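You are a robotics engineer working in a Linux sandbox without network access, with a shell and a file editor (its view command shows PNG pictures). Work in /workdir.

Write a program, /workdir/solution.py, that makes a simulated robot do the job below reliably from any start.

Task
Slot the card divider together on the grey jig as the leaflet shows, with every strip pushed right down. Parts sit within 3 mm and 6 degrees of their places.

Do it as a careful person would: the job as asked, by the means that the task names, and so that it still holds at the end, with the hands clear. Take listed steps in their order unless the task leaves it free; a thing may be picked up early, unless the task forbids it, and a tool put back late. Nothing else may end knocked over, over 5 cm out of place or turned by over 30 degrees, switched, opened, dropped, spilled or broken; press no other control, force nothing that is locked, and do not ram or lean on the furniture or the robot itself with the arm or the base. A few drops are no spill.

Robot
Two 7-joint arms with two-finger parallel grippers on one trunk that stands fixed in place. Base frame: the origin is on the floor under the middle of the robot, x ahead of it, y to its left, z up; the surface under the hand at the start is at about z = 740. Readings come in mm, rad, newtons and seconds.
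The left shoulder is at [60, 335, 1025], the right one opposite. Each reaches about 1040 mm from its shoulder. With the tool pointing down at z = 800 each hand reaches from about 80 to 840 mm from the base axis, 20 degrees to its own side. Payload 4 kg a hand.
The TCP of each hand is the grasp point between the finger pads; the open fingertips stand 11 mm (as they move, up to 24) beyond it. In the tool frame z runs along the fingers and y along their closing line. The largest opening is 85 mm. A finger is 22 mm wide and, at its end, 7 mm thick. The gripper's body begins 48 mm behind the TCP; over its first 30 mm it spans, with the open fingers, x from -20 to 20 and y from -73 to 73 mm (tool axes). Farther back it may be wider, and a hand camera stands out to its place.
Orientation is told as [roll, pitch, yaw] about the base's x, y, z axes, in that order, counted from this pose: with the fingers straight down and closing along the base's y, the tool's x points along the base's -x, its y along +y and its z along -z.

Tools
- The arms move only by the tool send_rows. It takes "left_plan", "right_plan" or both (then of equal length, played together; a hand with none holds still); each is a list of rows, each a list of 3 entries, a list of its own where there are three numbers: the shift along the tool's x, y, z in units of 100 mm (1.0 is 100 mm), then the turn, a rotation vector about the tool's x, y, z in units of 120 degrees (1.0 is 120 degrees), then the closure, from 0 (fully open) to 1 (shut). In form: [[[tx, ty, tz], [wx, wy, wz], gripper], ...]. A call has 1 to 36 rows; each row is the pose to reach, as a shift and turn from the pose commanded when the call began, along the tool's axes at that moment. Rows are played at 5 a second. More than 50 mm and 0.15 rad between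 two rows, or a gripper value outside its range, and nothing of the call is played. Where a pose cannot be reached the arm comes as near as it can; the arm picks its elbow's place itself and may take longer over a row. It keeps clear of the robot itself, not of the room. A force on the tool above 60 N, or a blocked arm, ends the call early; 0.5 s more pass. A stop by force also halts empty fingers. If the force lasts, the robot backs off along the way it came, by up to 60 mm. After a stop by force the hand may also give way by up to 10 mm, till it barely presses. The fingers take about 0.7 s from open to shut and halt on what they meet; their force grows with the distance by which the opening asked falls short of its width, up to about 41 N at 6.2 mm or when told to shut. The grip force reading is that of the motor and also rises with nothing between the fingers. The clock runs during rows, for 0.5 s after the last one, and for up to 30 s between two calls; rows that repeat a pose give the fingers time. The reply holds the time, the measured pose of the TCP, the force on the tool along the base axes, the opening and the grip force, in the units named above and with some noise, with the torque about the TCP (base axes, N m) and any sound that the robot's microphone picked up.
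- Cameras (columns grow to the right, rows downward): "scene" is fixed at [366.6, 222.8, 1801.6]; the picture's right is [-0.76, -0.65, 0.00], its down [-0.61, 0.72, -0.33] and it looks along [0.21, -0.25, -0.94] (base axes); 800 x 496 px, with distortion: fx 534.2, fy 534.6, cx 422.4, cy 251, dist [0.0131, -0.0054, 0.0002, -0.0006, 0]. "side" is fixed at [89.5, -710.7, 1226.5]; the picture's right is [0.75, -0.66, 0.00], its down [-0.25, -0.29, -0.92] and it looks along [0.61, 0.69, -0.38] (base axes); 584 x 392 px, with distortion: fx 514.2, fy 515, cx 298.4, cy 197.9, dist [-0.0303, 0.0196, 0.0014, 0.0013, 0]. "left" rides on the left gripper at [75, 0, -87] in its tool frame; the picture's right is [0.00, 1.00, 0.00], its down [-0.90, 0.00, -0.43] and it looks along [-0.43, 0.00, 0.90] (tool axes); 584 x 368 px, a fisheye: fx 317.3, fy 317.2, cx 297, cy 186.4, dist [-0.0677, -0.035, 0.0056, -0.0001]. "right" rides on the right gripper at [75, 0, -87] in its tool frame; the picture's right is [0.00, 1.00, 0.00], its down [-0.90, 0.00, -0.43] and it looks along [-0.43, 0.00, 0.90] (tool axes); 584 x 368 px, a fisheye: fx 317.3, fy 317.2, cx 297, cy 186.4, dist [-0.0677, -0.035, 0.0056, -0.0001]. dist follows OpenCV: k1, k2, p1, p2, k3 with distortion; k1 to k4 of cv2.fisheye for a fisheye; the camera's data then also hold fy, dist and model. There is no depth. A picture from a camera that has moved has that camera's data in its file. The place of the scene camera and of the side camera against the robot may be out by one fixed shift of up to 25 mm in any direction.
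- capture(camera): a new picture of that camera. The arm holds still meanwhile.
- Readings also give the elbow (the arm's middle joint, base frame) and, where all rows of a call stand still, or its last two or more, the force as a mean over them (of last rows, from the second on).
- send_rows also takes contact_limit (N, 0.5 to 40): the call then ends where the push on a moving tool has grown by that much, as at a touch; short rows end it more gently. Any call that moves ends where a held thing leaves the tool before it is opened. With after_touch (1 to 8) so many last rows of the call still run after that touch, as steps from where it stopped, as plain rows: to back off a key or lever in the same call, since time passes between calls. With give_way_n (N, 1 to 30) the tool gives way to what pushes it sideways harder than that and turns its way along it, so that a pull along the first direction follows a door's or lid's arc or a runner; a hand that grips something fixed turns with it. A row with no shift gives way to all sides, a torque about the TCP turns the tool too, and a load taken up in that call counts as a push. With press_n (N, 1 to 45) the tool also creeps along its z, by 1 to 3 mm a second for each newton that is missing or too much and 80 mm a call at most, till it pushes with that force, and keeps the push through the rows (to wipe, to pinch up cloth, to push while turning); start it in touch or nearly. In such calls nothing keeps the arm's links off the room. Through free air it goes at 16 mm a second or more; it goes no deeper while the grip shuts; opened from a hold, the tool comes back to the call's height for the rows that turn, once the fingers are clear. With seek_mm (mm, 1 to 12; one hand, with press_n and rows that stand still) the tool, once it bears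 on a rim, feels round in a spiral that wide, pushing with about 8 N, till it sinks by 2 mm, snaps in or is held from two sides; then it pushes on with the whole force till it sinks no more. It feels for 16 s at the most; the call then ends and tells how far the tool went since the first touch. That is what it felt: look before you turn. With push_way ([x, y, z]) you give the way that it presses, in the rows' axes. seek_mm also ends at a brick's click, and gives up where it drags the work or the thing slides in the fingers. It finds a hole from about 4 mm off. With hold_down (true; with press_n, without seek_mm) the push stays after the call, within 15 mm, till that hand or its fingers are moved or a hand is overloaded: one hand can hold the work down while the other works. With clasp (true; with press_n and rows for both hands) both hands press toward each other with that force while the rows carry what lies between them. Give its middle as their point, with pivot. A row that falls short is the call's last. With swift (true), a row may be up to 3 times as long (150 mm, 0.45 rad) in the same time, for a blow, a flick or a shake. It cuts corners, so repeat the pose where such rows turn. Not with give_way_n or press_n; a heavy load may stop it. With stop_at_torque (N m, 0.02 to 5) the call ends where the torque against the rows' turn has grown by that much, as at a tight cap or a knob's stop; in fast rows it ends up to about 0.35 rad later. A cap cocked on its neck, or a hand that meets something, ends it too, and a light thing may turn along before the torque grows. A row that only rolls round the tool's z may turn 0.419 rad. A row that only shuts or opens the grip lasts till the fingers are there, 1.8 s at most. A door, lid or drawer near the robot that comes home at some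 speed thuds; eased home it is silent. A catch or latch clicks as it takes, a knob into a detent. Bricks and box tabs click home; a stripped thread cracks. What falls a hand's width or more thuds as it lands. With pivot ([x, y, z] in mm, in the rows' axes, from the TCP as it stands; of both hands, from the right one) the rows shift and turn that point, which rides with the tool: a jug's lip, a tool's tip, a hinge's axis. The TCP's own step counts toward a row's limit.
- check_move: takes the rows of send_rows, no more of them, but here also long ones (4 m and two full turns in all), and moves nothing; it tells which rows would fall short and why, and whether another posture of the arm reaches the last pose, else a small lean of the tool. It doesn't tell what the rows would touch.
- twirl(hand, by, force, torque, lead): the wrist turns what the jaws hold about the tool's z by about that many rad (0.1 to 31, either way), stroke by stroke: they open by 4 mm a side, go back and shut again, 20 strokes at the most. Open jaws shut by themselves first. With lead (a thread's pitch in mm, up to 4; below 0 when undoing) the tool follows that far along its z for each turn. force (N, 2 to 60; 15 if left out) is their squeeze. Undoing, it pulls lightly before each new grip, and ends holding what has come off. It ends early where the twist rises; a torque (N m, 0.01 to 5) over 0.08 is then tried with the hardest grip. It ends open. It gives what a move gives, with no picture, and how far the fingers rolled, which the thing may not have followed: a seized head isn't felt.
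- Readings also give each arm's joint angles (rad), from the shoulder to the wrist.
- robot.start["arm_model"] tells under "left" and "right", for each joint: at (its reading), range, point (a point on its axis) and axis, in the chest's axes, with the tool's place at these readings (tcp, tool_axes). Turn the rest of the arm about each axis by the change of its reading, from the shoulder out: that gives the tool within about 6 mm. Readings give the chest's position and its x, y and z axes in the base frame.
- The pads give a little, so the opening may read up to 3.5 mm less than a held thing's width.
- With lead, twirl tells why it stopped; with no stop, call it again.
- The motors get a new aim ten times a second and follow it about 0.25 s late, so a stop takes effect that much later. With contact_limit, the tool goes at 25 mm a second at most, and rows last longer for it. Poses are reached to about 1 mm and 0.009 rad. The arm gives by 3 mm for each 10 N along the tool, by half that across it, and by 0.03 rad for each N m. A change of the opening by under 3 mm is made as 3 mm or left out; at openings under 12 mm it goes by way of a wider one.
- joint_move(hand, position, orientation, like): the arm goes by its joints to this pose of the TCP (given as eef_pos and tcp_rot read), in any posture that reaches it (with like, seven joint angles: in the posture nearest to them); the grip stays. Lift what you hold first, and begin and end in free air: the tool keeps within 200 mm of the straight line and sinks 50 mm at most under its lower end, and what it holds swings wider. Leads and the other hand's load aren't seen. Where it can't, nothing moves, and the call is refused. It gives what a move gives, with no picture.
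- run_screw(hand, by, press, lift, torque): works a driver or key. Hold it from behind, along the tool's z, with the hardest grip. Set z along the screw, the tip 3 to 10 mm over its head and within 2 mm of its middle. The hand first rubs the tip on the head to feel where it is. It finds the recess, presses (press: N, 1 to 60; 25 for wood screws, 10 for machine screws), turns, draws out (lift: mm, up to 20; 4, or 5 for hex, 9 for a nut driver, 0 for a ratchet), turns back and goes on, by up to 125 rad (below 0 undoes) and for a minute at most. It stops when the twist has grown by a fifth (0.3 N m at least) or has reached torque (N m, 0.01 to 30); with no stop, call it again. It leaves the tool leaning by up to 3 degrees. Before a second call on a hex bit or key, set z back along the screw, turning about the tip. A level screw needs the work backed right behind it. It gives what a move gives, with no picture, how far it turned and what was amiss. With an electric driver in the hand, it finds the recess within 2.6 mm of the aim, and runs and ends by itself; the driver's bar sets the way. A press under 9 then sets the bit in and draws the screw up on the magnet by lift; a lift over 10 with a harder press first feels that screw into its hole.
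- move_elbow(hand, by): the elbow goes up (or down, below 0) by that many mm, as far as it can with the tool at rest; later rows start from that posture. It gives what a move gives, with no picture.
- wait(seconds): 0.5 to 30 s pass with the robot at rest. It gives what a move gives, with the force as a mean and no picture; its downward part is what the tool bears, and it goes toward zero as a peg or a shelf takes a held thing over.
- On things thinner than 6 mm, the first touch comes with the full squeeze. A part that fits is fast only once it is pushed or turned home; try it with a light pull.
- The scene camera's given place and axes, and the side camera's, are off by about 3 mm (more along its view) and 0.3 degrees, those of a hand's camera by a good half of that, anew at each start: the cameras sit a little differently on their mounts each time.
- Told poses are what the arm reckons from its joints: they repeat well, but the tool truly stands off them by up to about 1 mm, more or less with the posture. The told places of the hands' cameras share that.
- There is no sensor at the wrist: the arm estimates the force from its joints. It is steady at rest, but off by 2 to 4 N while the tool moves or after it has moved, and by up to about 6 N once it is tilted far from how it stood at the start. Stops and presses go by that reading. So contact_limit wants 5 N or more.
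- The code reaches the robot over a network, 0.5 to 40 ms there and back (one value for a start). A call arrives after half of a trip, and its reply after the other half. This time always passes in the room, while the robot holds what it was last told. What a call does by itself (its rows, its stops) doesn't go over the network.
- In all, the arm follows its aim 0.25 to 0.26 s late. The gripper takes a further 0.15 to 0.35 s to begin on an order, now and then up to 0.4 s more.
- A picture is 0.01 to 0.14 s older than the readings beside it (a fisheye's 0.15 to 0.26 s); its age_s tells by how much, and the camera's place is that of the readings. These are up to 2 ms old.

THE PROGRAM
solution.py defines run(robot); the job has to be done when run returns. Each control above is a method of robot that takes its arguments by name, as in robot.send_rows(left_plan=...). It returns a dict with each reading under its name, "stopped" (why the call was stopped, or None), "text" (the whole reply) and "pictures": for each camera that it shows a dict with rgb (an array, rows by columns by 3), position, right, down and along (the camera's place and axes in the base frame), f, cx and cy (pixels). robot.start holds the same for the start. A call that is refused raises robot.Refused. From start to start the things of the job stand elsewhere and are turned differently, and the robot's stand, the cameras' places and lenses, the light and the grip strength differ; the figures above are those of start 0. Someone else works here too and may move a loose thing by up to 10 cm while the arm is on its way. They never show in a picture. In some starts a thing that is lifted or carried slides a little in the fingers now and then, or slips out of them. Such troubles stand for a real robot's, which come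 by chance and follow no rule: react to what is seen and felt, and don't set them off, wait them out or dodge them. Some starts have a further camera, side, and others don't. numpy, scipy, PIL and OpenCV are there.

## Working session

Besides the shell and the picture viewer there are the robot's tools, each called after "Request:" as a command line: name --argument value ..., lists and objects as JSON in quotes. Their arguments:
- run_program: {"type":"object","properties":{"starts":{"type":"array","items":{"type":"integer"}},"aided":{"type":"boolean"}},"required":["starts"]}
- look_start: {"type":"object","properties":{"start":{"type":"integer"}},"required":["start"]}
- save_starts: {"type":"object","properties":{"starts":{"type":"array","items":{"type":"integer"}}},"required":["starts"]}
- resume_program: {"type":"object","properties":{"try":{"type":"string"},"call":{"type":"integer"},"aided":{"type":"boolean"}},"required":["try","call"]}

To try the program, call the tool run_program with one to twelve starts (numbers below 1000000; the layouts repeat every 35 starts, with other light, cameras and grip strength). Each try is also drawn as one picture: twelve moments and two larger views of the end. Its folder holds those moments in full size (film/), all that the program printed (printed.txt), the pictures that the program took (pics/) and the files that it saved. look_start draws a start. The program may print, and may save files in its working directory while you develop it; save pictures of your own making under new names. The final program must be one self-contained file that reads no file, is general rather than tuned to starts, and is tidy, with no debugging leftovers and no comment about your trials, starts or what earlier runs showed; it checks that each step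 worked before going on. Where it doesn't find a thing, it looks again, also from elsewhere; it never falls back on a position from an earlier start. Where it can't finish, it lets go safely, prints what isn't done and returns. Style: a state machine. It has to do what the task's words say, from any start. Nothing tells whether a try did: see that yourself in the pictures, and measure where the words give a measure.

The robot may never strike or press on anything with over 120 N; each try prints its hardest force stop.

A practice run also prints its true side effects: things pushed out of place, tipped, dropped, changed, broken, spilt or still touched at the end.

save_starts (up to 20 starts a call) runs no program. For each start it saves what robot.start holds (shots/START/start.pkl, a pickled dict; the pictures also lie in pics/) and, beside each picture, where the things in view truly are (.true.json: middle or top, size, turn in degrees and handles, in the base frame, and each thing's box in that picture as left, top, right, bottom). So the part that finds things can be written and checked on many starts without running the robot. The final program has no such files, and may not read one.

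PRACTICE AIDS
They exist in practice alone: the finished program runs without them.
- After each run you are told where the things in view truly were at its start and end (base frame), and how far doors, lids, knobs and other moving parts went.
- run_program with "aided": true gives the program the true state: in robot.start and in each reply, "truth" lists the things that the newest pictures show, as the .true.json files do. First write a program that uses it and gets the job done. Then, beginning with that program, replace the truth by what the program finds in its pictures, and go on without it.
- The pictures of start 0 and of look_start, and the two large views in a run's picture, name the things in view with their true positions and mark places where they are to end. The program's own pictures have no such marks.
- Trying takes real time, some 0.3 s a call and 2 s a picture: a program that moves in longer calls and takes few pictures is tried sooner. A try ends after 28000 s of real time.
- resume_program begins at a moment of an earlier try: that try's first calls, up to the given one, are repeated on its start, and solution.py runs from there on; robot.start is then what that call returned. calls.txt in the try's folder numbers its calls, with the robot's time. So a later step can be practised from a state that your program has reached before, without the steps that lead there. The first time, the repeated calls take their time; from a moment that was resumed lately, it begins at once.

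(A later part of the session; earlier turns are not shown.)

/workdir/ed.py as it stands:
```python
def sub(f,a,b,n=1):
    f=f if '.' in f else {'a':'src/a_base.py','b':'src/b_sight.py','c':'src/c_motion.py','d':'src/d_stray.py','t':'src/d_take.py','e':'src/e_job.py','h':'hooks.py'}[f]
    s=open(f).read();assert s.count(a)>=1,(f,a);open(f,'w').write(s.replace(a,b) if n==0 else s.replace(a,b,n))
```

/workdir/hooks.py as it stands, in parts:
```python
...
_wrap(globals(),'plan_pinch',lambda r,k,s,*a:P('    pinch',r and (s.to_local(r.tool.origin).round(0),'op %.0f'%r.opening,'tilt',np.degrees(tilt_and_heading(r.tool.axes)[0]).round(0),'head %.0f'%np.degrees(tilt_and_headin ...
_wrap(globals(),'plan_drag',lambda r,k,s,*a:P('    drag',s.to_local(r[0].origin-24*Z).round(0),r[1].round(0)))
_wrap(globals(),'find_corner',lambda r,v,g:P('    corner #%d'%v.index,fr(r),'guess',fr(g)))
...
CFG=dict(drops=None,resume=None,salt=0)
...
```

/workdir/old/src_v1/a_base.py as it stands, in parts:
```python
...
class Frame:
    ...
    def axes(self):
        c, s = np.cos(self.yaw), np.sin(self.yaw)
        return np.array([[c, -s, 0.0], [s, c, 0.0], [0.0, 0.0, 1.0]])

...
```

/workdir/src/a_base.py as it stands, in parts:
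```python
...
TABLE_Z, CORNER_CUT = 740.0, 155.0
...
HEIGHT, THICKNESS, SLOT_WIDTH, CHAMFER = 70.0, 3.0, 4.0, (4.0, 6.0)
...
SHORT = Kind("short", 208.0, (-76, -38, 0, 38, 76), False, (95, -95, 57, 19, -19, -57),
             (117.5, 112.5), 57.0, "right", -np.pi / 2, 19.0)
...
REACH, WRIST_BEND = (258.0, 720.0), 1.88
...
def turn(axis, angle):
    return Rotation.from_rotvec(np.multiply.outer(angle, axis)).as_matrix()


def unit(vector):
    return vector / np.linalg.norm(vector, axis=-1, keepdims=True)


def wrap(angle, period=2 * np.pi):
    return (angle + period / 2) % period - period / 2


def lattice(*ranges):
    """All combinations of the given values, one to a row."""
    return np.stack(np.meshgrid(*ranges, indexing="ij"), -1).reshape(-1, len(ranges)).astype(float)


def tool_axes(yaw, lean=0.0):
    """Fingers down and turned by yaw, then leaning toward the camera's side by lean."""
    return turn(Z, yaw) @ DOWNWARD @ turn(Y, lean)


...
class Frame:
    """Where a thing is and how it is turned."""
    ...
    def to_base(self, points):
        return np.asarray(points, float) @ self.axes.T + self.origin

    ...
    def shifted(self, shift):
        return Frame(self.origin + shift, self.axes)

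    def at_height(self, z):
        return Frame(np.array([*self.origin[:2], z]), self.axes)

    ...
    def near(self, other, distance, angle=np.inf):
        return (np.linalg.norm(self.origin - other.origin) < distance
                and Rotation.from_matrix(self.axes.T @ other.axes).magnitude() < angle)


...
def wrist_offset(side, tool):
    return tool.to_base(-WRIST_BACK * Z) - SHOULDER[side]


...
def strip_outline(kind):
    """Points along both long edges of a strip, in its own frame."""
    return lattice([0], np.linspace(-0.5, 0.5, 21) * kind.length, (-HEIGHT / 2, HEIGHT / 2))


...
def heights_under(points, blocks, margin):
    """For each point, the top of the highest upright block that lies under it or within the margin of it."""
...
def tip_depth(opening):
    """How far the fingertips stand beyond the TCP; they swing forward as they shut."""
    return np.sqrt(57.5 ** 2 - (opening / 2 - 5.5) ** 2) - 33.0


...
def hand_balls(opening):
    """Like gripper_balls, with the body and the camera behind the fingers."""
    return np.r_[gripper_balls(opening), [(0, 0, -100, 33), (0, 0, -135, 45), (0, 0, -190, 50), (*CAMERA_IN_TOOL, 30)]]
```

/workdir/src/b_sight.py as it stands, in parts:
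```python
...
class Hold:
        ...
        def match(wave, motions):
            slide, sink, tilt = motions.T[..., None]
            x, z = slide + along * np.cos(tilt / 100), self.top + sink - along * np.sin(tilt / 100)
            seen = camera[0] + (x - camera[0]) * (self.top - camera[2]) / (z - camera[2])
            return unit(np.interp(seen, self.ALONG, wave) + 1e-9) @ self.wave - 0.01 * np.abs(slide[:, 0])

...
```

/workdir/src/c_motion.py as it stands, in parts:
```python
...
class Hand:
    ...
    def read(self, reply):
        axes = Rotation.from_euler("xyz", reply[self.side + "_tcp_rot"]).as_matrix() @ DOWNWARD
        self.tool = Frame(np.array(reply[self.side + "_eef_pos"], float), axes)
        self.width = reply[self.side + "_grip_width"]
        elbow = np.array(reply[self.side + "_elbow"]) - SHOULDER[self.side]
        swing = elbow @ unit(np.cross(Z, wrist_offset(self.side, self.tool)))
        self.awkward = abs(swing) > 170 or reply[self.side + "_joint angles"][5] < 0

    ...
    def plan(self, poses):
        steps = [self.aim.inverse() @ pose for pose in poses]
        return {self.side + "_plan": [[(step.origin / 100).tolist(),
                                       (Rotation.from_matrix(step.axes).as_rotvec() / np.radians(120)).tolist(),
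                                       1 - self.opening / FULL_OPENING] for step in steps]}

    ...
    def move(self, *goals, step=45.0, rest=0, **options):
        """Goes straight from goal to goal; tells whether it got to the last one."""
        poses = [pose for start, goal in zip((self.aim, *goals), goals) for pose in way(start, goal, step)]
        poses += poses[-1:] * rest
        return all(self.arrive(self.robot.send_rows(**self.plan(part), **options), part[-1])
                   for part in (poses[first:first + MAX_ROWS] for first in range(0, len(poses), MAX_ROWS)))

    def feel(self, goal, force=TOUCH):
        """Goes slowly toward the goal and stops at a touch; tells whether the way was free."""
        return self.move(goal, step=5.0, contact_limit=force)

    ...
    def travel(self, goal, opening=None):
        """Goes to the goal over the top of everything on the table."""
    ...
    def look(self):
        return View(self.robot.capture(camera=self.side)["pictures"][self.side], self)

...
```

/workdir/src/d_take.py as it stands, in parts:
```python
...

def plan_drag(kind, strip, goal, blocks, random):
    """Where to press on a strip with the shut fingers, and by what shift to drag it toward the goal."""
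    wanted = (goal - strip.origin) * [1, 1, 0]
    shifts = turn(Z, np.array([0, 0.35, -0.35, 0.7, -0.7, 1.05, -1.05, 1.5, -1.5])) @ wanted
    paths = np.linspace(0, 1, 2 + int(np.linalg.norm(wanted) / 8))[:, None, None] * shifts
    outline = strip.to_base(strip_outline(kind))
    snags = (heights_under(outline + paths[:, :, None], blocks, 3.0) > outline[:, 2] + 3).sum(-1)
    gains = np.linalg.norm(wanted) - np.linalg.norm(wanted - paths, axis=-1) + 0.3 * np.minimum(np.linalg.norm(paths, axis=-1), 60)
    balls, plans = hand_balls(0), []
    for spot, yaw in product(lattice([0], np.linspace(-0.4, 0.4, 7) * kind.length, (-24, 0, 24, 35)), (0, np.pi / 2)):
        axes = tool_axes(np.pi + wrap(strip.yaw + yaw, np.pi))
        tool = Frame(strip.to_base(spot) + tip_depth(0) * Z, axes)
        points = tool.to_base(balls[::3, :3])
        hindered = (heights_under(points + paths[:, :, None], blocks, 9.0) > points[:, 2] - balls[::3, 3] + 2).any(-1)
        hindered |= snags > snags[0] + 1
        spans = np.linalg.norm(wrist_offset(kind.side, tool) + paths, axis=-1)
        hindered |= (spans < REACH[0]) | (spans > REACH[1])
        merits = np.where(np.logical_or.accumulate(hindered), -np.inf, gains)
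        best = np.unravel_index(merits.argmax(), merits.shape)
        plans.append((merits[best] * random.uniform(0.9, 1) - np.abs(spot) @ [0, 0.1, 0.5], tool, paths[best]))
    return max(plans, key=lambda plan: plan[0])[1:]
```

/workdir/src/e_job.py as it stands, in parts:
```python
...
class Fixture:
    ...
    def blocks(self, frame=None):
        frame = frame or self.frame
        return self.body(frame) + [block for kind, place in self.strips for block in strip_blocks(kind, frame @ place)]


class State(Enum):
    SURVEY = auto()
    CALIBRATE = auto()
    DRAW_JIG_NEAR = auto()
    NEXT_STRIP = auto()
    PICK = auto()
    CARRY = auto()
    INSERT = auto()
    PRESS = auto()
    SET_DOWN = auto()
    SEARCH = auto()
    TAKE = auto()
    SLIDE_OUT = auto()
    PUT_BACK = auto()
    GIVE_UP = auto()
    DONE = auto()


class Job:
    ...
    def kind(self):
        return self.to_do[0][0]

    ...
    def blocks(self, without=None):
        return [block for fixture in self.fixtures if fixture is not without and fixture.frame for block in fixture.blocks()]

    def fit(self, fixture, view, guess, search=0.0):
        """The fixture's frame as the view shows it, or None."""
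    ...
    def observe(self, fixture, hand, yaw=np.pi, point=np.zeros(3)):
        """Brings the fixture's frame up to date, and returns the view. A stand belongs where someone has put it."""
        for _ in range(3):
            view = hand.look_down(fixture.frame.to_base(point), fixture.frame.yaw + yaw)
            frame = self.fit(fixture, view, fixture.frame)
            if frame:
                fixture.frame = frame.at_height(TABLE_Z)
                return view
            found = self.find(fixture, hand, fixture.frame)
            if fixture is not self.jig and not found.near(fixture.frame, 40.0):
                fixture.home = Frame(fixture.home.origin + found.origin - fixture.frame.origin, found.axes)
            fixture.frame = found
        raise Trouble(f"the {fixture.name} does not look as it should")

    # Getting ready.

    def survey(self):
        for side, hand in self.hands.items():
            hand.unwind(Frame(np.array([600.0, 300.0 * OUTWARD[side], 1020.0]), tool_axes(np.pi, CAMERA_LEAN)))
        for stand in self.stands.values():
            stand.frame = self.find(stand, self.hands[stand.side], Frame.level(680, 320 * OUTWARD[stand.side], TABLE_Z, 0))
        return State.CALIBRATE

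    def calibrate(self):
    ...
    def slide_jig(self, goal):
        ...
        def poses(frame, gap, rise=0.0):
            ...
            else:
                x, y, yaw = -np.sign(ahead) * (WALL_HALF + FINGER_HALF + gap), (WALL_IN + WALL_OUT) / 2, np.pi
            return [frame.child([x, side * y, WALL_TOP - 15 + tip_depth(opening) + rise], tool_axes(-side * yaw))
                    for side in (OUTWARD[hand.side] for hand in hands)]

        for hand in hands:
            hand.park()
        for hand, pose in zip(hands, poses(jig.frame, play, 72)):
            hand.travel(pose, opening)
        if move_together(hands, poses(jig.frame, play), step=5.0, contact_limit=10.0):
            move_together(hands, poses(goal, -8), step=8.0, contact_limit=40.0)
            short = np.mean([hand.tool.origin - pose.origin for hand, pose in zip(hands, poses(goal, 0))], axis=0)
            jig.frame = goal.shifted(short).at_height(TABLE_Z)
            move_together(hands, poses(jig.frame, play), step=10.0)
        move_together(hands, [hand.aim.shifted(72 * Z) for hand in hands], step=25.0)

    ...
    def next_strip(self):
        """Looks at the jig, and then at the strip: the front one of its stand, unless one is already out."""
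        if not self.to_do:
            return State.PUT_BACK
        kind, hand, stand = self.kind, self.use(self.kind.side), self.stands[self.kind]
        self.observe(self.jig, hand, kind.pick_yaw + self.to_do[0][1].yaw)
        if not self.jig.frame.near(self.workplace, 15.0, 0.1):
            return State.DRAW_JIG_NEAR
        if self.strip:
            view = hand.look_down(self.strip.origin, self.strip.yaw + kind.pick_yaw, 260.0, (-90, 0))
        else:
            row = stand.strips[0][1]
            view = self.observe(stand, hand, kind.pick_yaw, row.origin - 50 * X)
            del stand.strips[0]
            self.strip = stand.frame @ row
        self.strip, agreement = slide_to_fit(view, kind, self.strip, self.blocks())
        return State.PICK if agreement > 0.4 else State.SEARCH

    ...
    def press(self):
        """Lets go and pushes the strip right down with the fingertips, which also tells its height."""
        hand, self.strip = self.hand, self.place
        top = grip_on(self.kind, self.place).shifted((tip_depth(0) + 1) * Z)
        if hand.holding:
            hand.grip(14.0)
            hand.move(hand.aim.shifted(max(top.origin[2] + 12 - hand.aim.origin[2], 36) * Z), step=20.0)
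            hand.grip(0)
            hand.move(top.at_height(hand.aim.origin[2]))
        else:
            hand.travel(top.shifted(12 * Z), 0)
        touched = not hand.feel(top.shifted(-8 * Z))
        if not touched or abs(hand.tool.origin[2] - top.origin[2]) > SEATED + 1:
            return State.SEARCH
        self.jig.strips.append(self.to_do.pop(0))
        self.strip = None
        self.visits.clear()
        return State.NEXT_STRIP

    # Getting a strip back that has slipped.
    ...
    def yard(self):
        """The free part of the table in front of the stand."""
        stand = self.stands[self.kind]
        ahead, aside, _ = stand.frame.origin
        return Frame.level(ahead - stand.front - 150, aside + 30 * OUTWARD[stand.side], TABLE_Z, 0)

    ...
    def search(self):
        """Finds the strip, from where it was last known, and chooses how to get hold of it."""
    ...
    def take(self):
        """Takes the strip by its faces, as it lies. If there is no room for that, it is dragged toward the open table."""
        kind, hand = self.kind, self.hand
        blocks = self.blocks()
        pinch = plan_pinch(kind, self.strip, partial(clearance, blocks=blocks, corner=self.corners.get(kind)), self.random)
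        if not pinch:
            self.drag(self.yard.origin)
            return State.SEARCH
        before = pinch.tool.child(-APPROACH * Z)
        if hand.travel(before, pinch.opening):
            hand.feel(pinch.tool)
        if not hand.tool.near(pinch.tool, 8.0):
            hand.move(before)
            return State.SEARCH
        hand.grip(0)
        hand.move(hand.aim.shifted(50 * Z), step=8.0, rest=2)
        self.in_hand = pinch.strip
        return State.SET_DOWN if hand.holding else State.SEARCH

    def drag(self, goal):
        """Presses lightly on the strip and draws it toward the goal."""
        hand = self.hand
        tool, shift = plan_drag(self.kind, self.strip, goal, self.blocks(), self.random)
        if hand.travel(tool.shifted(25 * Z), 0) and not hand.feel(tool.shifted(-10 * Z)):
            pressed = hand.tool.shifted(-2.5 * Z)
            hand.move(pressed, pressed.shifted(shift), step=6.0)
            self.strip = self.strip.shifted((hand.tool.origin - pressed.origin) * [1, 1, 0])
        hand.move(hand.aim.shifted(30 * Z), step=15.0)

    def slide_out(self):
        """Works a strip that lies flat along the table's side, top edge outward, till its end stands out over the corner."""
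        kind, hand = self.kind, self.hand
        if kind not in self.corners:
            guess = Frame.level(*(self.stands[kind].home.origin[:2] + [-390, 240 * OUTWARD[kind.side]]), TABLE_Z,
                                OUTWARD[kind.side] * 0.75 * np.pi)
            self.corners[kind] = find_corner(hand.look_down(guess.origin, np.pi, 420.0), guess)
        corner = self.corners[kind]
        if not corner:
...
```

```bash
cd /workdir && cp -r src old/src_ctx7a && python - <<'E'
from ed import sub
s=open('src/d_take.py').read()
i=s.index('def plan_drag')
s=s[:i]+'''def contacts(kind, strip, heading):
    """Points from which the shut fingertips can move a strip along a heading: on its face, or behind its edge.

    Each comes with whether it is on the face, and with a cost for being off the middle.
    """
    normal = strip.axes[:, 0] * np.sign(strip.axes[2, 0])
    if normal[2] > 0.8 and normal @ heading < 0.1:
        for spot in lattice([0], np.linspace(-0.4, 0.4, 7) * kind.length, (-24, 0, 24)):
            yield strip.to_base(spot), True, np.abs(spot) @ [0, 0.1, 0.5]
    face = strip.to_base(lattice([0], np.linspace(-0.5, 0.5, 41) * kind.length, np.linspace(-0.5, 0.5, 9) * HEIGHT))
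    for lane in np.arange(-90, 91, 15):
        within = face[np.abs((face - strip.origin) @ np.cross(Z, heading) - lane) < 10]
        if len(within):
            spot = within[(within @ heading).argmin()] - 20 * heading
            yield spot - min(8, spot[2] - TABLE_Z) * Z, False, 0.5 * abs(lane)


def plan_drag(kind, strip, goal, blocks, random, pressing_bonus):
    """A stroke that moves a strip toward the goal: the tool's first pose, its shift, and whether it presses on the face."""
    wanted = (goal - strip.origin) * [1, 1, 0]
    distance, outline, balls = np.linalg.norm(wanted), strip.to_base(strip_outline(kind)), hand_balls(0)[::3]
    plans = []
    for shift in turn(Z, np.array([0, 0.35, -0.35, 0.7, -0.7, 1.05, -1.05, 1.5, -1.5])) @ wanted:
        path = np.linspace(0, 1, 2 + int(distance / 8))[:, None] * shift
        snags = (heights_under(outline + path[:, None], blocks, 3.0) > outline[:, 2] + 3).sum(-1)
        barred = (snags > snags[0] + 1) | (path[:, 0] < min(wanted[0], 0) - 25)
        gains = distance - np.linalg.norm(wanted - path, axis=-1) + 0.3 * np.minimum(np.linalg.norm(path, axis=-1), 60)
        for (spot, pressing, cost), yaw in product(contacts(kind, strip, unit(shift)), (0, np.pi / 2)):
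            tool = Frame(spot + tip_depth(0) * Z, tool_axes(np.pi + wrap(strip.yaw + yaw, np.pi)))
            points = tool.to_base(balls[:, :3])
            hindered = (heights_under(points + path[:, None], blocks, 9.0) > points[:, 2] - balls[:, 3] + 2).any(-1)
            spans = np.linalg.norm(wrist_offset(kind.side, tool) + path, axis=-1)
            merits = np.where(np.logical_or.accumulate(barred | hindered | (spans < REACH[0]) | (spans > REACH[1])), -np.inf, gains)
            merit = merits.max() * random.uniform(0.9, 1) - cost + pressing * pressing_bonus * (merits.max() > 12)
            plans.append((merit, tool, path[merits.argmax()], pressing))
    return max(plans, key=lambda plan: plan[0])[1:]
'''
open('src/d_take.py','w').write(s)
s=open('src/e_job.py').read()
i=s.index('    def drag(self');k=s.index('    def slide_out')
s=s[:i]+'''    def drag(self, goal, pressing_bonus=200.0):
        """Moves the strip toward the goal with the shut fingers, pressing lightly on it or pushing its edge."""
        hand = self.hand
        tool, shift, pressing = plan_drag(self.kind, self.strip, goal, self.blocks(), self.random, pressing_bonus)
        above = self.strip.to_base(strip_outline(self.kind))[:, 2].max() + tip_depth(0) + 20
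        if hand.travel(tool.at_height(above), 0):
            hand.feel(tool.shifted(-(10 if pressing else 3) * Z))
            start = hand.tool.shifted(-2.5 * pressing * Z)
            hand.move(start, start.shifted(shift), step=6.0, contact_limit=15.0)
            self.strip = self.strip.shifted((hand.tool.origin - start.origin) * [1, 1, 0])
        hand.move(hand.aim.at_height(above), step=15.0)

'''+s[k:]
open('src/e_job.py','w').write(s)
sub('e',"""            self.drag(self.yard.origin)
            return State.SEARCH
        before""","""            self.drag(self.yard.origin + self.random.normal(0, 20, 3), self.random.uniform(-100, 30))
            return State.SEARCH
        before""")
sub('e','''        self.jig.strips.append(self.to_do.pop(0))
        self.strip = None
        self.visits.clear()
        return State.NEXT_STRIP
''','''        return State.VERIFY

    def verify(self):
        """The strip counts once a picture shows that the jig still stands where it was taken to be."""
        assumed = self.jig.frame
        self.jig.strips.append(self.to_do[0])
        self.observe_jig()
        if not self.jig.frame.near(assumed, 5.0, 0.04):
            self.jig.strips.pop()
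            return State.SEARCH
        del self.to_do[0]
        self.strip = None
        self.visits.clear()
        return State.NEXT_STRIP
''')
sub('e',"    SET_DOWN = auto()\n","    VERIFY = auto()\n    SET_DOWN = auto()\n")
sub('e',"""        self.observe(self.jig, hand, kind.pick_yaw + self.to_do[0][1].yaw)
""","""        if self.strip or self.visits[State.DRAW_JIG_NEAR] or len(self.to_do) == len(SHORT.places):
            self.observe_jig()
""")
sub('e',"""    # Getting ready.
""",'''    def observe_jig(self):
        """Looks at the jig with the hand turned as it is for slotting the strip in."""
        self.observe(self.jig, self.hand, self.kind.pick_yaw + self.to_do[0][1].yaw)

    # Getting ready.
''')
sub('e',"if fixture is not self.jig and not found.near(fixture.frame, 40.0):","if fixture is not self.jig and not found.near(fixture.frame, 40.0) and not self.visits[State.TAKE]:")
sub('e',"""            hand.travel(pose, opening)
        if move_together""","""            hand.travel(pose, opening)
        seen = self.fit(jig, hands[1].look(), jig.frame)
        if move_together""")
sub('e',"poses(goal, -8)","poses(goal, -8 if sideways or by_forks else -6.5)")
sub('h',"r[1].round(0)))","r[1].round(0),'press' if r[2] else 'push'))")
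E
cat > cfg.py <<'E'
CFG['drops']=lambda g:{int(n):[g.uniform(0.1,1)] for n in list(g.choice(5,2,replace=False))+list(5+g.choice(6,2,replace=False))}
PATIENCE=12
E
./mk.sh hooks.py cfg.py; cat lg.sh lg.py
```

```text
1482 solution.py
#!/bin/sh
# lg.sh <run prefix>: the unusual parts of the logs, one line a state
for d in /workdir/runs/$1*; do echo "== $(basename $d)"; python /workdir/lg.py $d/log.txt $2; done
import sys,re
L=open(sys.argv[1]).read().split('\n');S=[]
for l in L:
    if re.match(r'[A-Z_]{4,} n=|END|plan|Traceback',l): S.append([l])
    elif S: S[-1].append(l)
full=len(sys.argv)>2
usual=('SURVEY','CALIBRATE','NEXT_STRIP','PICK','CARRY','INSERT','PRESS')
for i,s in enumerate(S):
    name=s[0].split()[0];nxt=S[i+1][0].split()[0] if i+1<len(S) else ''
    body=' ; '.join(re.sub(r'\s+',' ',l.strip()) for l in s[1:] if l.strip())
    odd=name not in usual or (nxt not in usual+('DRAW_JIG_NEAR','PUT_BACK')) or 'stop' in body or 'FORCED' in body or (name=='INSERT' and nxt!='PRESS')
    if not(odd or full): continue
    if name in('SEARCH','PUT_BACK'): body=re.sub(r'locate #\d+ \([^)]*\) (0\.[4-9]\d)[^;]*z \[740.0, 7(70|86).0\]( ; )?','',body)
    if name=='SLIDE_OUT':
        ls=re.findall(r'locate #\d+ \([^)]*\) [-\d.]+[^;]*',body)
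        if len(ls)==2: body=body.replace(min(ls,key=lambda x:float(x.split(') ')[1].split()[0])),'',1)
    body=re.sub(r'\.0\b','',body).replace('the force on the tool changed by as much as','touch').replace('array','').replace('hand out of reach, approached as far as','UNREACH').replace('locate ','')
    if name=='END': s[0]=s[0].split(' shift')[0]
    print(re.sub(r' cpu=\d+','',s[0]),body[:420] if name!='Traceback' else body[-600:])
```

Request:
run_program --starts '[401,402,403,404]' --aided true

```text
start 401: the program ran to its end; ended at 1242 s after 547 calls; force stops 0; side effects: none; picture: runs/036_start401/film.png
truly, at the start (base frame, mm): divider jig middle [678.0, -84.0, 763.0], turned -90.0 degrees; long divider strip middle [597.0, 255.0, 781.0], turned -86.0 degrees; long divider strip middle [635.0, 257.0, 781.0], turned -86.0 degrees; long divider strip middle [673.0, 260.0, 781.0], turned -86.0 degrees; long divider strip middle [711.0, 262.0, 781.0], turned -86.0 degrees; long divider strip middle [749.0, 265.0, 781.0], turned -86.0 degrees; short divider strip middle [583.0, -375.0, 781.0], turned -90.0 degrees; short divider strip middle [621.0, -375.0, 781.0], turned -90.0 degrees; short divider strip middle [659.0, -375.0, 781.0], turned -90.0 degrees; short divider strip middle [697.0, -375.0, 781.0], turned -90.0 degrees; short divider strip middle [735.0, -375.0, 781.0], turned -90.0 degrees; short divider strip middle [773.0, -375.0, 781.0], turned -90.0 degrees; long strip stand middle [673.0, 260.0, 755.0], turned -86.0 degrees; short strip stand middle [678.0, -375.0, 755.0], turned -90.0 degrees; divider leaflet middle [915.0, -13.0, 873.0], turned -85.0 degrees
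truly, at the end (base frame, mm): divider jig middle [678.0, -84.0, 763.0], turned -90.0 degrees; long divider strip middle [755.0, -85.0, 795.0], turned -90.0 degrees; long divider strip middle [717.0, -84.0, 795.0], turned -90.0 degrees; long divider strip middle [679.0, -84.0, 795.0], turned 90.0 degrees; long divider strip middle [641.0, -84.0, 795.0], turned -90.0 degrees; long divider strip middle [603.0, -84.0, 795.0], turned -90.0 degrees; short divider strip middle [678.0, 11.0, 795.0], turned 180.0 degrees; short divider strip middle [678.0, -180.0, 795.0], turned 180.0 degrees; short divider strip middle [678.0, -27.0, 795.0], turned 180.0 degrees; short divider strip middle [678.0, -65.0, 795.0], turned 180.0 degrees; short divider strip middle [678.0, -103.0, 795.0], turned 180.0 degrees; short divider strip middle [678.0, -142.0, 795.0], turned 180.0 degrees; short strip stand middle [678.0, -375.0, 755.0], turned -90.0 degrees; long strip stand middle [669.0, 260.0, 755.0], turned -85.0 degrees

start 402: the program ran to its end; ended at 1129 s after 494 calls; force stops 0; side effects: none; picture: runs/036_start402/film.png
truly, at the start (base frame, mm): divider jig middle [628.0, 16.0, 763.0], turned -90.0 degrees; long divider strip middle [548.0, 364.0, 781.0], turned -96.0 degrees; long divider strip middle [585.0, 360.0, 781.0], turned -96.0 degrees; long divider strip middle [623.0, 357.0, 781.0], turned -96.0 degrees; long divider strip middle [661.0, 353.0, 781.0], turned -96.0 degrees; long divider strip middle [699.0, 349.0, 781.0], turned -96.0 degrees; short divider strip middle [533.0, -275.0, 781.0], turned -90.0 degrees; short divider strip middle [571.0, -275.0, 781.0], turned -90.0 degrees; short divider strip middle [609.0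, -275.0, 781.0], turned -90.0 degrees; short divider strip middle [647.0, -275.0, 781.0], turned -90.0 degrees; short divider strip middle [685.0, -275.0, 781.0], turned -90.0 degrees; short divider strip middle [723.0, -275.0, 781.0], turned -90.0 degrees; short strip stand middle [628.0, -275.0, 755.0], turned -90.0 degrees; long strip stand middle [623.0, 357.0, 755.0], turned -96.0 degrees
truly, at the end (base frame, mm): divider jig middle [628.0, 19.0, 763.0], turned -90.0 degrees; long divider strip middle [704.0, 20.0, 795.0], turned -90.0 degrees; long divider strip middle [667.0, 19.0, 795.0], turned -90.0 degrees; long divider strip middle [629.0, 19.0, 795.0], turned -90.0 degrees; long divider strip middle [591.0, 18.0, 795.0], turned -90.0 degrees; long divider strip middle [553.0, 18.0, 795.0], turned -90.0 degrees; short divider strip middle [627.0, 114.0, 795.0], turned -179.0 degrees; short divider strip middle [629.0, -77.0, 795.0], turned -179.0 degrees; short divider strip middle [628.0, 76.0, 795.0], turned 1.0 degrees; short divider strip middle [628.0, 38.0, 795.0], turned -179.0 degrees; short divider strip middle [628.0, -1.0, 795.0], turned -179.0 degrees; short divider strip middle [629.0, -39.0, 795.0], turned -179.0 degrees; long strip stand middle [615.0, 357.0, 755.0], turned -94.0 degrees; short strip stand middle [621.0, -275.0, 755.0], turned -90.0 degrees

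start 403: the program ran to its end; ended at 1518 s after 636 calls; force stops 0; side effects: none; picture: runs/036_start403/film.png
truly, at the start (base frame, mm): divider jig middle [728.0, -84.0, 763.0], turned -90.0 degrees; long divider strip middle [650.0, 244.0, 781.0], turned -99.0 degrees; long divider strip middle [687.0, 237.0, 781.0], turned -99.0 degrees; long divider strip middle [725.0, 231.0, 781.0], turned -99.0 degrees; long divider strip middle [762.0, 225.0, 781.0], turned -99.0 degrees; long divider strip middle [800.0, 219.0, 781.0], turned -99.0 degrees; short divider strip middle [633.0, -375.0, 781.0], turned -90.0 degrees; short divider strip middle [671.0, -375.0, 781.0], turned -90.0 degrees; short divider strip middle [709.0, -375.0, 781.0], turned -90.0 degrees; short divider strip middle [747.0, -375.0, 781.0], turned -90.0 degrees; short divider strip middle [785.0, -375.0, 781.0], turned -90.0 degrees; short divider strip middle [823.0, -375.0, 781.0], turned -90.0 degrees; short strip stand middle [728.0, -375.0, 755.0], turned -90.0 degrees
truly, at the end (base frame, mm): divider jig middle [728.0, -84.0, 763.0], turned -90.0 degrees; long divider strip middle [804.0, -84.0, 795.0], turned -90.0 degrees; long divider strip middle [766.0, -84.0, 795.0], turned -90.0 degrees; long divider strip middle [728.0, -84.0, 795.0], turned -90.0 degrees; long divider strip middle [690.0, -85.0, 795.0], turned -90.0 degrees; long divider strip middle [652.0, -85.0, 795.0], turned -90.0 degrees; short divider strip middle [728.0, 11.0, 795.0], turned -180.0 degrees; short divider strip middle [728.0, -180.0, 795.0], turned -180.0 degrees; short divider strip middle [728.0, -27.0, 795.0], turned -180.0 degrees; short divider strip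 middle [728.0, -65.0, 795.0], turned -180.0 degrees; short divider strip middle [728.0, -103.0, 795.0], turned -180.0 degrees; short divider strip middle [728.0, -141.0, 795.0], turned -180.0 degrees; short strip stand middle [728.0, -372.0, 755.0], turned -90.0 degrees

start 404: the program ran to its end; ended at 1758 s after 717 calls; force stops 0; side effects: none; picture: runs/036_start404/film.png
truly, at the start (base frame, mm): divider jig middle [678.0, 66.0, 763.0], turned -90.0 degrees; long divider strip middle [597.0, 401.0, 781.0], turned -93.0 degrees; long divider strip middle [635.0, 399.0, 781.0], turned -93.0 degrees; long divider strip middle [673.0, 397.0, 781.0], turned -93.0 degrees; long divider strip middle [710.0, 395.0, 781.0], turned -93.0 degrees; long divider strip middle [748.0, 392.0, 781.0], turned -93.0 degrees; short divider strip middle [583.0, -225.0, 781.0], turned -90.0 degrees; short divider strip middle [621.0, -225.0, 781.0], turned -90.0 degrees; short divider strip middle [659.0, -225.0, 781.0], turned -90.0 degrees; short divider strip middle [697.0, -225.0, 781.0], turned -90.0 degrees; short divider strip middle [735.0, -225.0, 781.0], turned -90.0 degrees; short divider strip middle [773.0, -225.0, 781.0], turned -90.0 degrees; short strip stand middle [678.0, -225.0, 755.0], turned -90.0 degrees
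truly, at the end (base frame, mm): divider jig middle [679.0, 66.0, 763.0], turned -90.0 degrees; long divider strip middle [755.0, 67.0, 795.0], turned -90.0 degrees; long divider strip middle [717.0, 67.0, 795.0], turned -90.0 degrees; long divider strip middle [679.0, 67.0, 795.0], turned -90.0 degrees; long divider strip middle [641.0, 67.0, 795.0], turned -90.0 degrees; long divider strip middle [603.0, 67.0, 795.0], turned -90.0 degrees; short divider strip middle [679.0, 162.0, 795.0], turned 180.0 degrees; short divider strip middle [679.0, -29.0, 795.0], turned -180.0 degrees; short divider strip middle [679.0, 124.0, 795.0], turned -180.0 degrees; short divider strip middle [679.0, 86.0, 795.0], turned 180.0 degrees; short divider strip middle [679.0, 47.0, 795.0], turned 180.0 degrees; short divider strip middle [679.0, 9.0, 795.0], turned 180.0 degrees; long strip stand middle [663.0, 398.0, 755.0], turned -93.0 degrees; short strip stand middle [679.0, -227.0, 755.0], turned -89.0 degrees
```

```bash
cd /workdir && cat > sq.py <<'E'
# sq.py <run prefix>: one line per troubled strip
import sys,re,glob
A=dict(NEXT_STRIP='n',PICK='p',CARRY='c',INSERT='i',PRESS='P',VERIFY='v',SET_DOWN='D',SEARCH='S',TAKE='T',SLIDE_OUT='o',DRAW_JIG_NEAR='J',PUT_BACK='B',GIVE_UP='GIVEUP',SURVEY='s',CALIBRATE='C')
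for d in sorted(glob.glob('/workdir/runs/%s*'%sys.argv[1])):
    L=open(d+'/log.txt').read().split('\n');seq={}
    for l in L:
        m=re.match(r'([A-Z_]{4,}) n=(\d+)',l)
        if m: n=int(m[2]);seq[n]=seq.get(n,'')+A[m[1]]
        elif 'FORCED DROP' in l: seq[n]+='(drop %s)'%l.split()[3]
        elif 'FORCED FLAT' in l: seq[n]+='(flat)'
        elif re.search(r'strip #\d',l):
            m=re.search(r'strip #\S+ ([\d.-]+) \[(.*?)\].*pitch (\S+) up (\S+)(?: \| true \[(.*?)\])?',l);e=[float(x) for x in m[2].split()]
            err=sum((a-float(b))**2 for a,b in zip(e,m[5].split(',')))**.5 if m[5] else -1
            seq[n]+='[%s z%.0f u%.0f%s]'%(m[1][1:],e[2]-740,float(m[4]),' ERR%.0f'%err if err>6 else '')
        elif l.strip().startswith('drag'): seq[n]+='>' if 'push' in l else '='
        elif 'Traceback' in l: seq[n]+='CRASH'
        elif 'stop' in l and 'changed by' not in l: seq[n]+='!' if 'reach' not in l else '~'
    print(d.split('/')[-1],[l for l in L if l.startswith('END')][0].split(' shift')[0])
    for n,s in seq.items():
        if s not in('npciPv','sCJnpciPv','BB','BBB','BBBB'): print('  ',n,s)
E
python sq.py 036; grep -h -A3 -E "^(DRAW_JIG|PUT_BACK)" runs/036_start403/log.txt runs/036_start404/log.txt | cut -c1-150 | head -50
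```

```text
036_start401 END todo 0 t 1242.2
   0 sCJnpc(drop 0.75)S[.82 z70 u8]TDnpiPv
   2 npc(drop 0.46)S[.77 z2 u90]o=ooo=o=oTDnpciciPv
   5 npiPv
   7 npc(drop 0.81)S[.50 z88 u17]TDnpiPv
   8 npc(drop 0.76)S[.30 z92 u90]TDnpiPv
   11 nBBB
036_start402 END todo 0 t 1128.8
   0 sCJnpiPv
   2 npc(drop 0.75)S[.89 z70 u8]TDnpiPv
   3 npc(drop 0.75)S[.92 z76 u11]TDnpiPv
   5 npiPv
   6 npc(drop 0.89)S[.65 z55 u0]Pv
   7 np(drop 0.40)S[.90 z2 u89]o=ooo=o=oTDnpciPv
   11 nBB
036_start403 END todo 0 t 1518.1
   0 sCJnpc(drop 0.59)S[.38 z37 u85]T~~S[.71 z37 u86]TDnpiPv
   4 npc(drop 0.49)S[.77 z2 u90]oo=o=o=o=oTDnpiPv
   6 np(drop 0.61)S[.32 z26 u60]TDnpciciDnS[.73 z41 u0]npiPv
   8 npc(drop 0.78)S[.90 z111 u44]TDnpiPv
   11 nBBBB
036_start404 END todo 0 t 1758.2
   1 npc(drop 0.71)S[.87 z76 u11]T!S[.42 z60 u68]TDnpciPv
   2 npc(drop 0.20)S[.90 z2 u90]o=ooS[.86 z2 u91]o=oo=o=oTDnpciPv
   5 np(drop 0.38)S[.47 z35 u80]TDnS[.91 z34 u1]TDnpiPv
   6 npc(drop 0.69)S[.36 z8 u97]T=S[.76 z6 u89]T>S[.93 z2 u90]oooo=o=o=oTDnpiPv
   11 nBBB
DRAW_JIG_NEAR n=0 t=74 cpu=22
    locate #8 (727.2 -83.4 738.0 | 0.32) 0.57 true [728.0, -84.0, 763.0] yaw 0.0 tilt 0 z [740.0, 786.0]
NEXT_STRIP n=0 t=104 cpu=25
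    locate #9 (507.8 -84.2 739.5 | 0.19) 0.61 true [508.0, -84.0, 763.0] yaw 0.0 tilt 0 z [740.0, 786.0]
--
PUT_BACK n=11 t=1414 cpu=288
    locate #136 (661.5 232.7 741.5 | -9.64) 0.81 true [662.0, 233.0, 755.0] yaw -10.0 tilt 0 z [740.0, 770.0]
PUT_BACK n=11 t=1432 cpu=289
    locate #137 (722.5 225.3 741.5 | -10.01) 0.81 true [723.0, 226.0, 755.0] yaw -10.0 tilt 0 z [740.0, 770.0]
    locate #138 (650.8 -371.8 740.0 | -1.58) 0.76 true [651.0, -371.0, 755.0] yaw -2.0 tilt 0 z [740.0, 770.0]
PUT_BACK n=11 t=1452 cpu=292
    locate #139 (722.4 225.8 741.5 | -9.78) 0.83 true [723.0, 226.0, 755.0] yaw -10.0 tilt 0 z [740.0, 770.0]
    locate #140 (728.0 -373.1 741.5 | -0.29) 0.76 true [728.0, -372.0, 755.0] yaw 0.0 tilt 0 z [740.0, 770.0]
    locate #141 (505.3 -84.1 738.5 | -0.17) 0.45 true [507.0, -83.0, 763.0] yaw 0.0 tilt 0 z [740.0, 786.0]
--
PUT_BACK n=11 t=1496 cpu=299
    locate #143 (722.2 224.7 740.0 | -9.78) 0.80 true [723.0, 226.0, 755.0] yaw -10.0 tilt 0 z [740.0, 770.0]
    locate #144 (727.4 -372.6 741.5 | -0.29) 0.78 true [728.0, -372.0, 755.0] yaw 0.0 tilt 0 z [740.0, 770.0]
    locate #145 (729.6 -85.4 739.5 | -0.04) 0.41 true [728.0, -84.0, 763.0] yaw 0.0 tilt 0 z [740.0, 786.0]
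--
DRAW_JIG_NEAR n=0 t=76 cpu=25
    locate #8 (678.3 66.4 739.8 | -0.13) 0.59 true [678.0, 66.0, 763.0] yaw 0.0 tilt 0 z [740.0, 786.0]
NEXT_STRIP n=0 t=106 cpu=28
    locate #9 (494.3 66.1 739.8 | 0.30) 0.61 true [494.0, 66.0, 763.0] yaw 0.0 tilt 0 z [740.0, 786.0]
--
PUT_BACK n=11 t=1668 cpu=371
    locate #160 (662.9 398.3 742.5 | -2.82) 0.80 true [663.0, 398.0, 755.0] yaw -3.0 tilt 0 z [740.0, 770.0]
    locate #161 (634.5 -228.7 741.5 | 6.29) 0.79 true [635.0, -228.0, 755.0] yaw 6.0 tilt 0 z [740.0, 770.0]
PUT_BACK n=11 t=1690 cpu=373
    locate #162 (663.2 397.9 742.0 | -2.88) 0.81 true [663.0, 398.0, 755.0] yaw -3.0 tilt 0 z [740.0, 770.0]
    locate #163 (678.5 -227.7 742.5 | 0.46) 0.77 true [679.0, -227.0, 755.0] yaw 1.0 tilt 0 z [740.0, 770.0]
    locate #164 (495.8 66.7 740.8 | 0.13) 0.51 true [494.0, 66.0, 763.0] yaw 0.0 tilt 0 z [740.0, 786.0]
--
PUT_BACK n=11 t=1734 cpu=379
    locate #166 (662.7 398.5 741.5 | -2.88) 0.80 true [663.0, 398.0, 755.0] yaw -3.0 tilt 0 z [740.0, 770.0]
    locate #167 (678.1 -227.0 741.0 | 0.46) 0.76 true [679.0, -227.0, 755.0] yaw 1.0 tilt 0 z [740.0, 770.0]
    locate #168 (681.0 67.3 740.5 | 0.00) 0.45 true [679.0, 66.0, 763.0] yaw 0.0 tilt 0 z [740.0, 786.0]
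```

```bash
cd /workdir && ls -l --time-style=full-iso runs/035*/calls.txt runs/036*/calls.txt | cut -c35-; ./lg.sh 036_start404 | sed -n 2,10p | cut -c1-330; ./lg.sh 036_start403 | sed -n 4,8p | cut -c1-400; grep -h -A5 "^PUT_BACK" runs/036*/log.txt | grep "763.0" | cut -c1-110
```

```text
0-01-01 00:00:00.000000000 +0000 runs/035_start1001/calls.txt
0-01-01 00:00:00.000000000 +0000 runs/035_start1002/calls.txt
0-01-01 00:00:00.000000000 +0000 runs/035_start1003/calls.txt
0-01-01 00:00:00.000000000 +0000 runs/035_start1004/calls.txt
0-01-01 00:00:00.000000000 +0000 runs/036_start401/calls.txt
0-01-01 00:00:00.000000000 +0000 runs/036_start402/calls.txt
0-01-01 00:00:00.000000000 +0000 runs/036_start403/calls.txt
0-01-01 00:00:00.000000000 +0000 runs/036_start404/calls.txt
plan {1: [0.7058108100505912], 2: [0.19975035491172433], 6: [0.6884303189183157], 5: [0.3812021300958893]} 
DRAW_JIG_NEAR n=0 t=76 #8 (678.3 66.4 739.8 | -0.13) 0.59 true [678, 66, 763] yaw 0 tilt 0 z [740, 786]
PRESS n=0 t=155 
VERIFY n=0 t=164 #14 (494.3 65.9 740.2 | 0.22) 0.60 true [494, 66, 763] yaw 0 tilt 0 z [740, 786]
CARRY n=1 t=179 FORCED DROP 1 0.71 [531.7 106.8 881.4]
SEARCH n=1 t=182 0.61 0.21 -0.04 -0.13 0.42 strip #19-23 0.87 [530.7 174.3 815.9] yaw -1.1 pitch 10.9 up 10.9 | true [531, 174, 818] yaw -1 tilt 11 z [760, 876]
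TAKE n=1 t=212 pinch (([-0., -0., 40.]), 'op 17', 'tilt', ([11., -1., 0.]), 'head 89') ; stop l the held thing left the tool; the commanded at [529.6 166.3 901.9] goal [530.27 166.65 905.57] F [-0.9 -0.9 -0.9] w 0
SEARCH n=1 t=234 0.17 0.25 0.16 0.00 0.00 strip #26-30 1.42 [536.9 180.6 799.9] yaw 0.1 pitch 11.5 up 68.4 | true [537, 181, 799] yaw 0 tilt 67 z [760, 838]
TAKE n=1 t=267 pinch (([-9., 38., 33.]), 'op 33', 'tilt', ([11., 28., 0.]), 'head 273')
CARRY n=0 t=131 FORCED DROP 0 0.59 [584.5 -0.9 882.9]
SEARCH n=0 t=135 0.11 0.10 0.01 0.00 0.00 strip #14-18 1.38 [530.4 95.8 776.8] yaw -160.8 pitch 14.7 up 85.4 | true [531, 96, 776] yaw 19 tilt 85 z [740, 813]
TAKE n=0 t=167 pinch (([ -7., -28., 36.]), 'op 28', 'tilt', ([ 9., -56., 0.]), 'head 297') ; stop l left UNREACH at [483.5 79.2 926.9] goal [457.89 107.8 798.63] F [-1.2 3. -3.3] w 28.5 ; stop l left UNREACH at [483.6 79.1 926.9] goal [457.89 107.8 798.63] F [-1.2 3. -3.4] w 28.5
SEARCH n=0 t=190 [unw l] strip #21-25 1.71 [530.5 95.7 776.9] yaw -160.8 pitch 14.4 up 86.5 | true [531, 96, 776] yaw 19 tilt 85 z [740, 813]
TAKE n=0 t=226 pinch (([ -7., -10., 36.]), 'op 28', 'tilt', ([ -5., -61., 0.]), 'head 102')
    locate #119 (508.4 -84.6 738.5 | -0.30) 0.49 true [507.0, -84.0, 763.0] yaw 0.0 tilt 0 z [740.0, 786.0]
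    locate #119 (507.8 -84.9 739.0 | -0.41) 0.55 true [507.0, -84.0, 763.0] yaw 0.0 tilt 0 z [740.0, 786.0]
    locate #120 (507.9 -86.6 736.2 | -0.60) 0.26 true [507.0, -84.0, 763.0] yaw 0.0 tilt 0 z [740.0, 786.0]
    locate #123 (679.6 -85.4 739.0 | -0.47) 0.48 true [678.0, -84.0, 763.0] yaw 0.0 tilt 0 z [740.0, 786.0]
    locate #123 (679.6 -85.0 739.0 | -0.41) 0.47 true [678.0, -84.0, 763.0] yaw 0.0 tilt 0 z [740.0, 786.0]
    locate #110 (467.6 15.8 739.8 | 0.89) 0.49 true [467.0, 16.0, 763.0] yaw 0.0 tilt 0 z [740.0, 786.0]
    locate #110 (466.6 16.0 739.8 | 0.60) 0.51 true [467.0, 16.0, 763.0] yaw 0.0 tilt 0 z [740.0, 786.0]
    locate #111 (467.1 12.8 738.2 | -0.34) 0.29 true [467.0, 16.0, 763.0] yaw 0.0 tilt 0 z [740.0, 786.0]
    locate #114 (629.1 18.8 740.0 | 0.57) 0.49 true [628.0, 19.0, 763.0] yaw 0.0 tilt 0 z [740.0, 786.0]
    locate #114 (627.4 18.4 739.8 | 0.64) 0.46 true [628.0, 19.0, 763.0] yaw 0.0 tilt 0 z [740.0, 786.0]
    locate #141 (505.3 -84.1 738.5 | -0.17) 0.45 true [507.0, -83.0, 763.0] yaw 0.0 tilt 0 z [740.0, 786.0]
    locate #141 (505.7 -84.2 738.8 | -0.16) 0.48 true [507.0, -83.0, 763.0] yaw 0.0 tilt 0 z [740.0, 786.0]
    locate #142 (507.0 -86.3 740.0 | -0.49) 0.40 true [507.0, -83.0, 763.0] yaw 0.0 tilt 0 z [740.0, 786.0]
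    locate #145 (729.6 -85.4 739.5 | -0.04) 0.41 true [728.0, -84.0, 763.0] yaw 0.0 tilt 0 z [740.0, 786.0]
    locate #145 (729.3 -85.3 739.5 | 0.00) 0.42 true [728.0, -84.0, 763.0] yaw 0.0 tilt 0 z [740.0, 786.0]
    locate #164 (495.8 66.7 740.8 | 0.13) 0.51 true [494.0, 66.0, 763.0] yaw 0.0 tilt 0 z [740.0, 786.0]
    locate #165 (494.6 64.0 736.2 | -0.37) 0.28 true [494.0, 66.0, 763.0] yaw 0.0 tilt 0 z [740.0, 786.0]
    locate #165 (494.9 64.0 741.2 | -0.40) 0.41 true [494.0, 66.0, 763.0] yaw 0.0 tilt 0 z [740.0, 786.0]
    locate #168 (681.0 67.3 740.5 | 0.00) 0.45 true [679.0, 66.0, 763.0] yaw 0.0 tilt 0 z [740.0, 786.0]
    locate #168 (680.7 67.3 740.0 | 0.11) 0.46 true [679.0, 66.0, 763.0] yaw 0.0 tilt 0 z [740.0, 786.0]
```

```bash
cd /workdir && sed -i "s/m=re.match(r'(\[A-Z_\]{4,}) n=(\\\\d+)',l)/m=re.search(r'([A-Z_]{4,}) n=(\\\\d+)',l)/" sq.py && grep -n "re.search(r'(\[A-Z" sq.py | head -2; awk '/TAKE n=6/,/VERIFY n=6/' runs/036_start403/log.txt | cut -c1-170; awk '/TAKE n=2/,/VERIFY n=2/' runs/036_start401/log.txt | cut -c1-170 | tail -16
```

```text
7:        m=re.search(r'([A-Z_]{4,}) n=(\d+)',l)
TAKE n=6 t=892 cpu=200
    pinch (array([ 10., -89.,  29.]), 'op 40', 'tilt', array([ -4., -15.,   0.]), 'head 209')
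SET_DOWN n=6 t=931 cpu=225
    lowered dz -3.7
NEXT_STRIP n=6 t=949 cpu=225
    locate #84 (506.4 -84.1 739.0 | -0.07) 0.56 true [507.0, -83.0, 763.0] yaw 0.0 tilt 0 z [740.0, 786.0]
    slide 0.4 0.41 (560.5 -374.3 781.0 | -0.23) true [561.0, -374.0, 797.0] yaw 0.0 tilt 9 z [745.0, 849.0]
PICK n=6 t=959 cpu=227
CARRY n=6 t=967 cpu=227
    hold #87 m 0.98 sink -0.2 tilt -0.2 (506.1 -177.2 889.8 | -90.02) true [507.0, -177.0, 906.0] yaw -90.0 tilt 10 z [853.0, 958.0]
INSERT n=6 t=971 cpu=228
    lowered dz 26.4
    hold #88 m 0.93 sink 1.8 tilt -5.4 (499.6 -179.2 821.3 | -90.01) true [508.0, -180.0, 839.0] yaw 270.0 tilt 6 z [794.0, 884.0]
CARRY n=6 t=986 cpu=230
    hold #89 m 0.92 sink 1.8 tilt -5.4 (505.2 -179.2 893.5 | -89.99) true [513.0, -179.0, 912.0] yaw -90.0 tilt 11 z [858.0, 966.0]
INSERT n=6 t=990 cpu=232
    lowered dz 26.1
    hold #90 m 0.94 sink 1.2 tilt -10.9 (510.5 -178.0 824.4 | -90.23) true [515.0, -178.0, 841.0] yaw 270.0 tilt 6 z [795.0, 887.0]
SET_DOWN n=6 t=1005 cpu=233
    lowered dz 0.2
NEXT_STRIP n=6 t=1027 cpu=234
    locate #91 (506.3 -84.7 738.8 | -0.05) 0.54 true [507.0, -83.0, 763.0] yaw 0.0 tilt 0 z [740.0, 786.0]
    slide 5.4 0.30 (560.5 -369.4 781.0 | -0.23) true [562.0, -368.0, 781.0] yaw -1.0 tilt 0 z [746.0, 816.0]
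SEARCH n=6 t=1038 cpu=235
 [unw r]    locate #93 (656.3 -372.1 740.0 | -1.09) 0.58 true [657.0, -371.0, 755.0] yaw -1.0 tilt 0 z [740.0, 770.0]
    locate #94 (506.3 -84.2 739.0 | -0.17) 0.55 true [507.0, -83.0, 763.0] yaw 0.0 tilt 0 z [740.0, 786.0]
 0.74 0.74 0.55 0.56 0.73    strip #95-99 0.73 [ 561.3 -368.8  781. ] yaw -1.1 pitch 0.0 up 0.0 | true [562.0, -368.0, 781.0] yaw -1 tilt 0 z [746.0, 816.0]
NEXT_STRIP n=6 t=1073 cpu=239
    locate #100 (506.3 -84.2 740.0 | -0.17) 0.60 true [507.0, -83.0, 763.0] yaw 0.0 tilt 0 z [740.0, 786.0]
    slide 1.7 0.66 (561.3 -368.6 781.0 | -1.09) true [562.0, -368.0, 781.0] yaw -1.0 tilt 0 z [746.0, 816.0]
PICK n=6 t=1082 cpu=240
 [unw r]CARRY n=6 t=1098 cpu=240
    hold #103 m 0.99 sink -0.2 tilt -0.1 (506.3 -179.1 893.0 | -89.97) true [506.0, -179.0, 893.0] yaw 270.0 tilt 0 z [858.0, 928.0]
INSERT n=6 t=1102 cpu=241
    lowered dz 0.2
    hold #104 m 0.99 sink 0.2 tilt -0.3 (506.8 -178.2 794.9 | -90.49) true [507.0, -179.0, 795.0] yaw 269.0 tilt 0 z [760.0, 830.0]
PRESS n=6 t=1118 cpu=244
VERIFY n=6 t=1128 cpu=244
NEXT_STRIP n=2 t=524 cpu=123
    locate #46 (507.9 -83.3 740.0 | 0.09) 0.62 true [507.0, -84.0, 763.0] yaw 0.0 tilt 0 z [740.0, 786.0]
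    slide 2.1 0.48 (594.9 256.0 781.0 | 4.38) true [596.0, 253.0, 781.0] yaw 185.0 tilt 0 z [746.0, 816.0]
PICK n=2 t=532 cpu=124
CARRY n=2 t=539 cpu=125
    hold #49 m 0.99 sink 0.3 tilt -0.0 (507.2 -83.6 848.1 | 0.30) true [507.0, -86.0, 848.0] yaw 180.0 tilt 0 z [813.0, 884.0]
INSERT n=2 t=543 cpu=126
    lowered dz 5.0
    hold #50 m 0.98 sink -0.3 tilt 0.6 (507.7 -81.5 800.6 | 0.12) true [508.0, -84.0, 801.0] yaw 180.0 tilt 0 z [766.0, 836.0]
CARRY n=2 t=557 cpu=129
    hold #51 m 0.98 sink 0.5 tilt -1.8 (507.6 -84.1 848.4 | 0.07) true [508.0, -87.0, 849.0] yaw 180.0 tilt 2 z [810.0, 887.0]
INSERT n=2 t=561 cpu=130
    lowered dz -0.7
    hold #52 m 0.98 sink -0.2 tilt -1.7 (507.6 -81.4 795.0 | 0.01) true [508.0, -84.0, 795.0] yaw 180.0 tilt 0 z [760.0, 830.0]
PRESS n=2 t=576 cpu=132
VERIFY n=2 t=584 cpu=132
```

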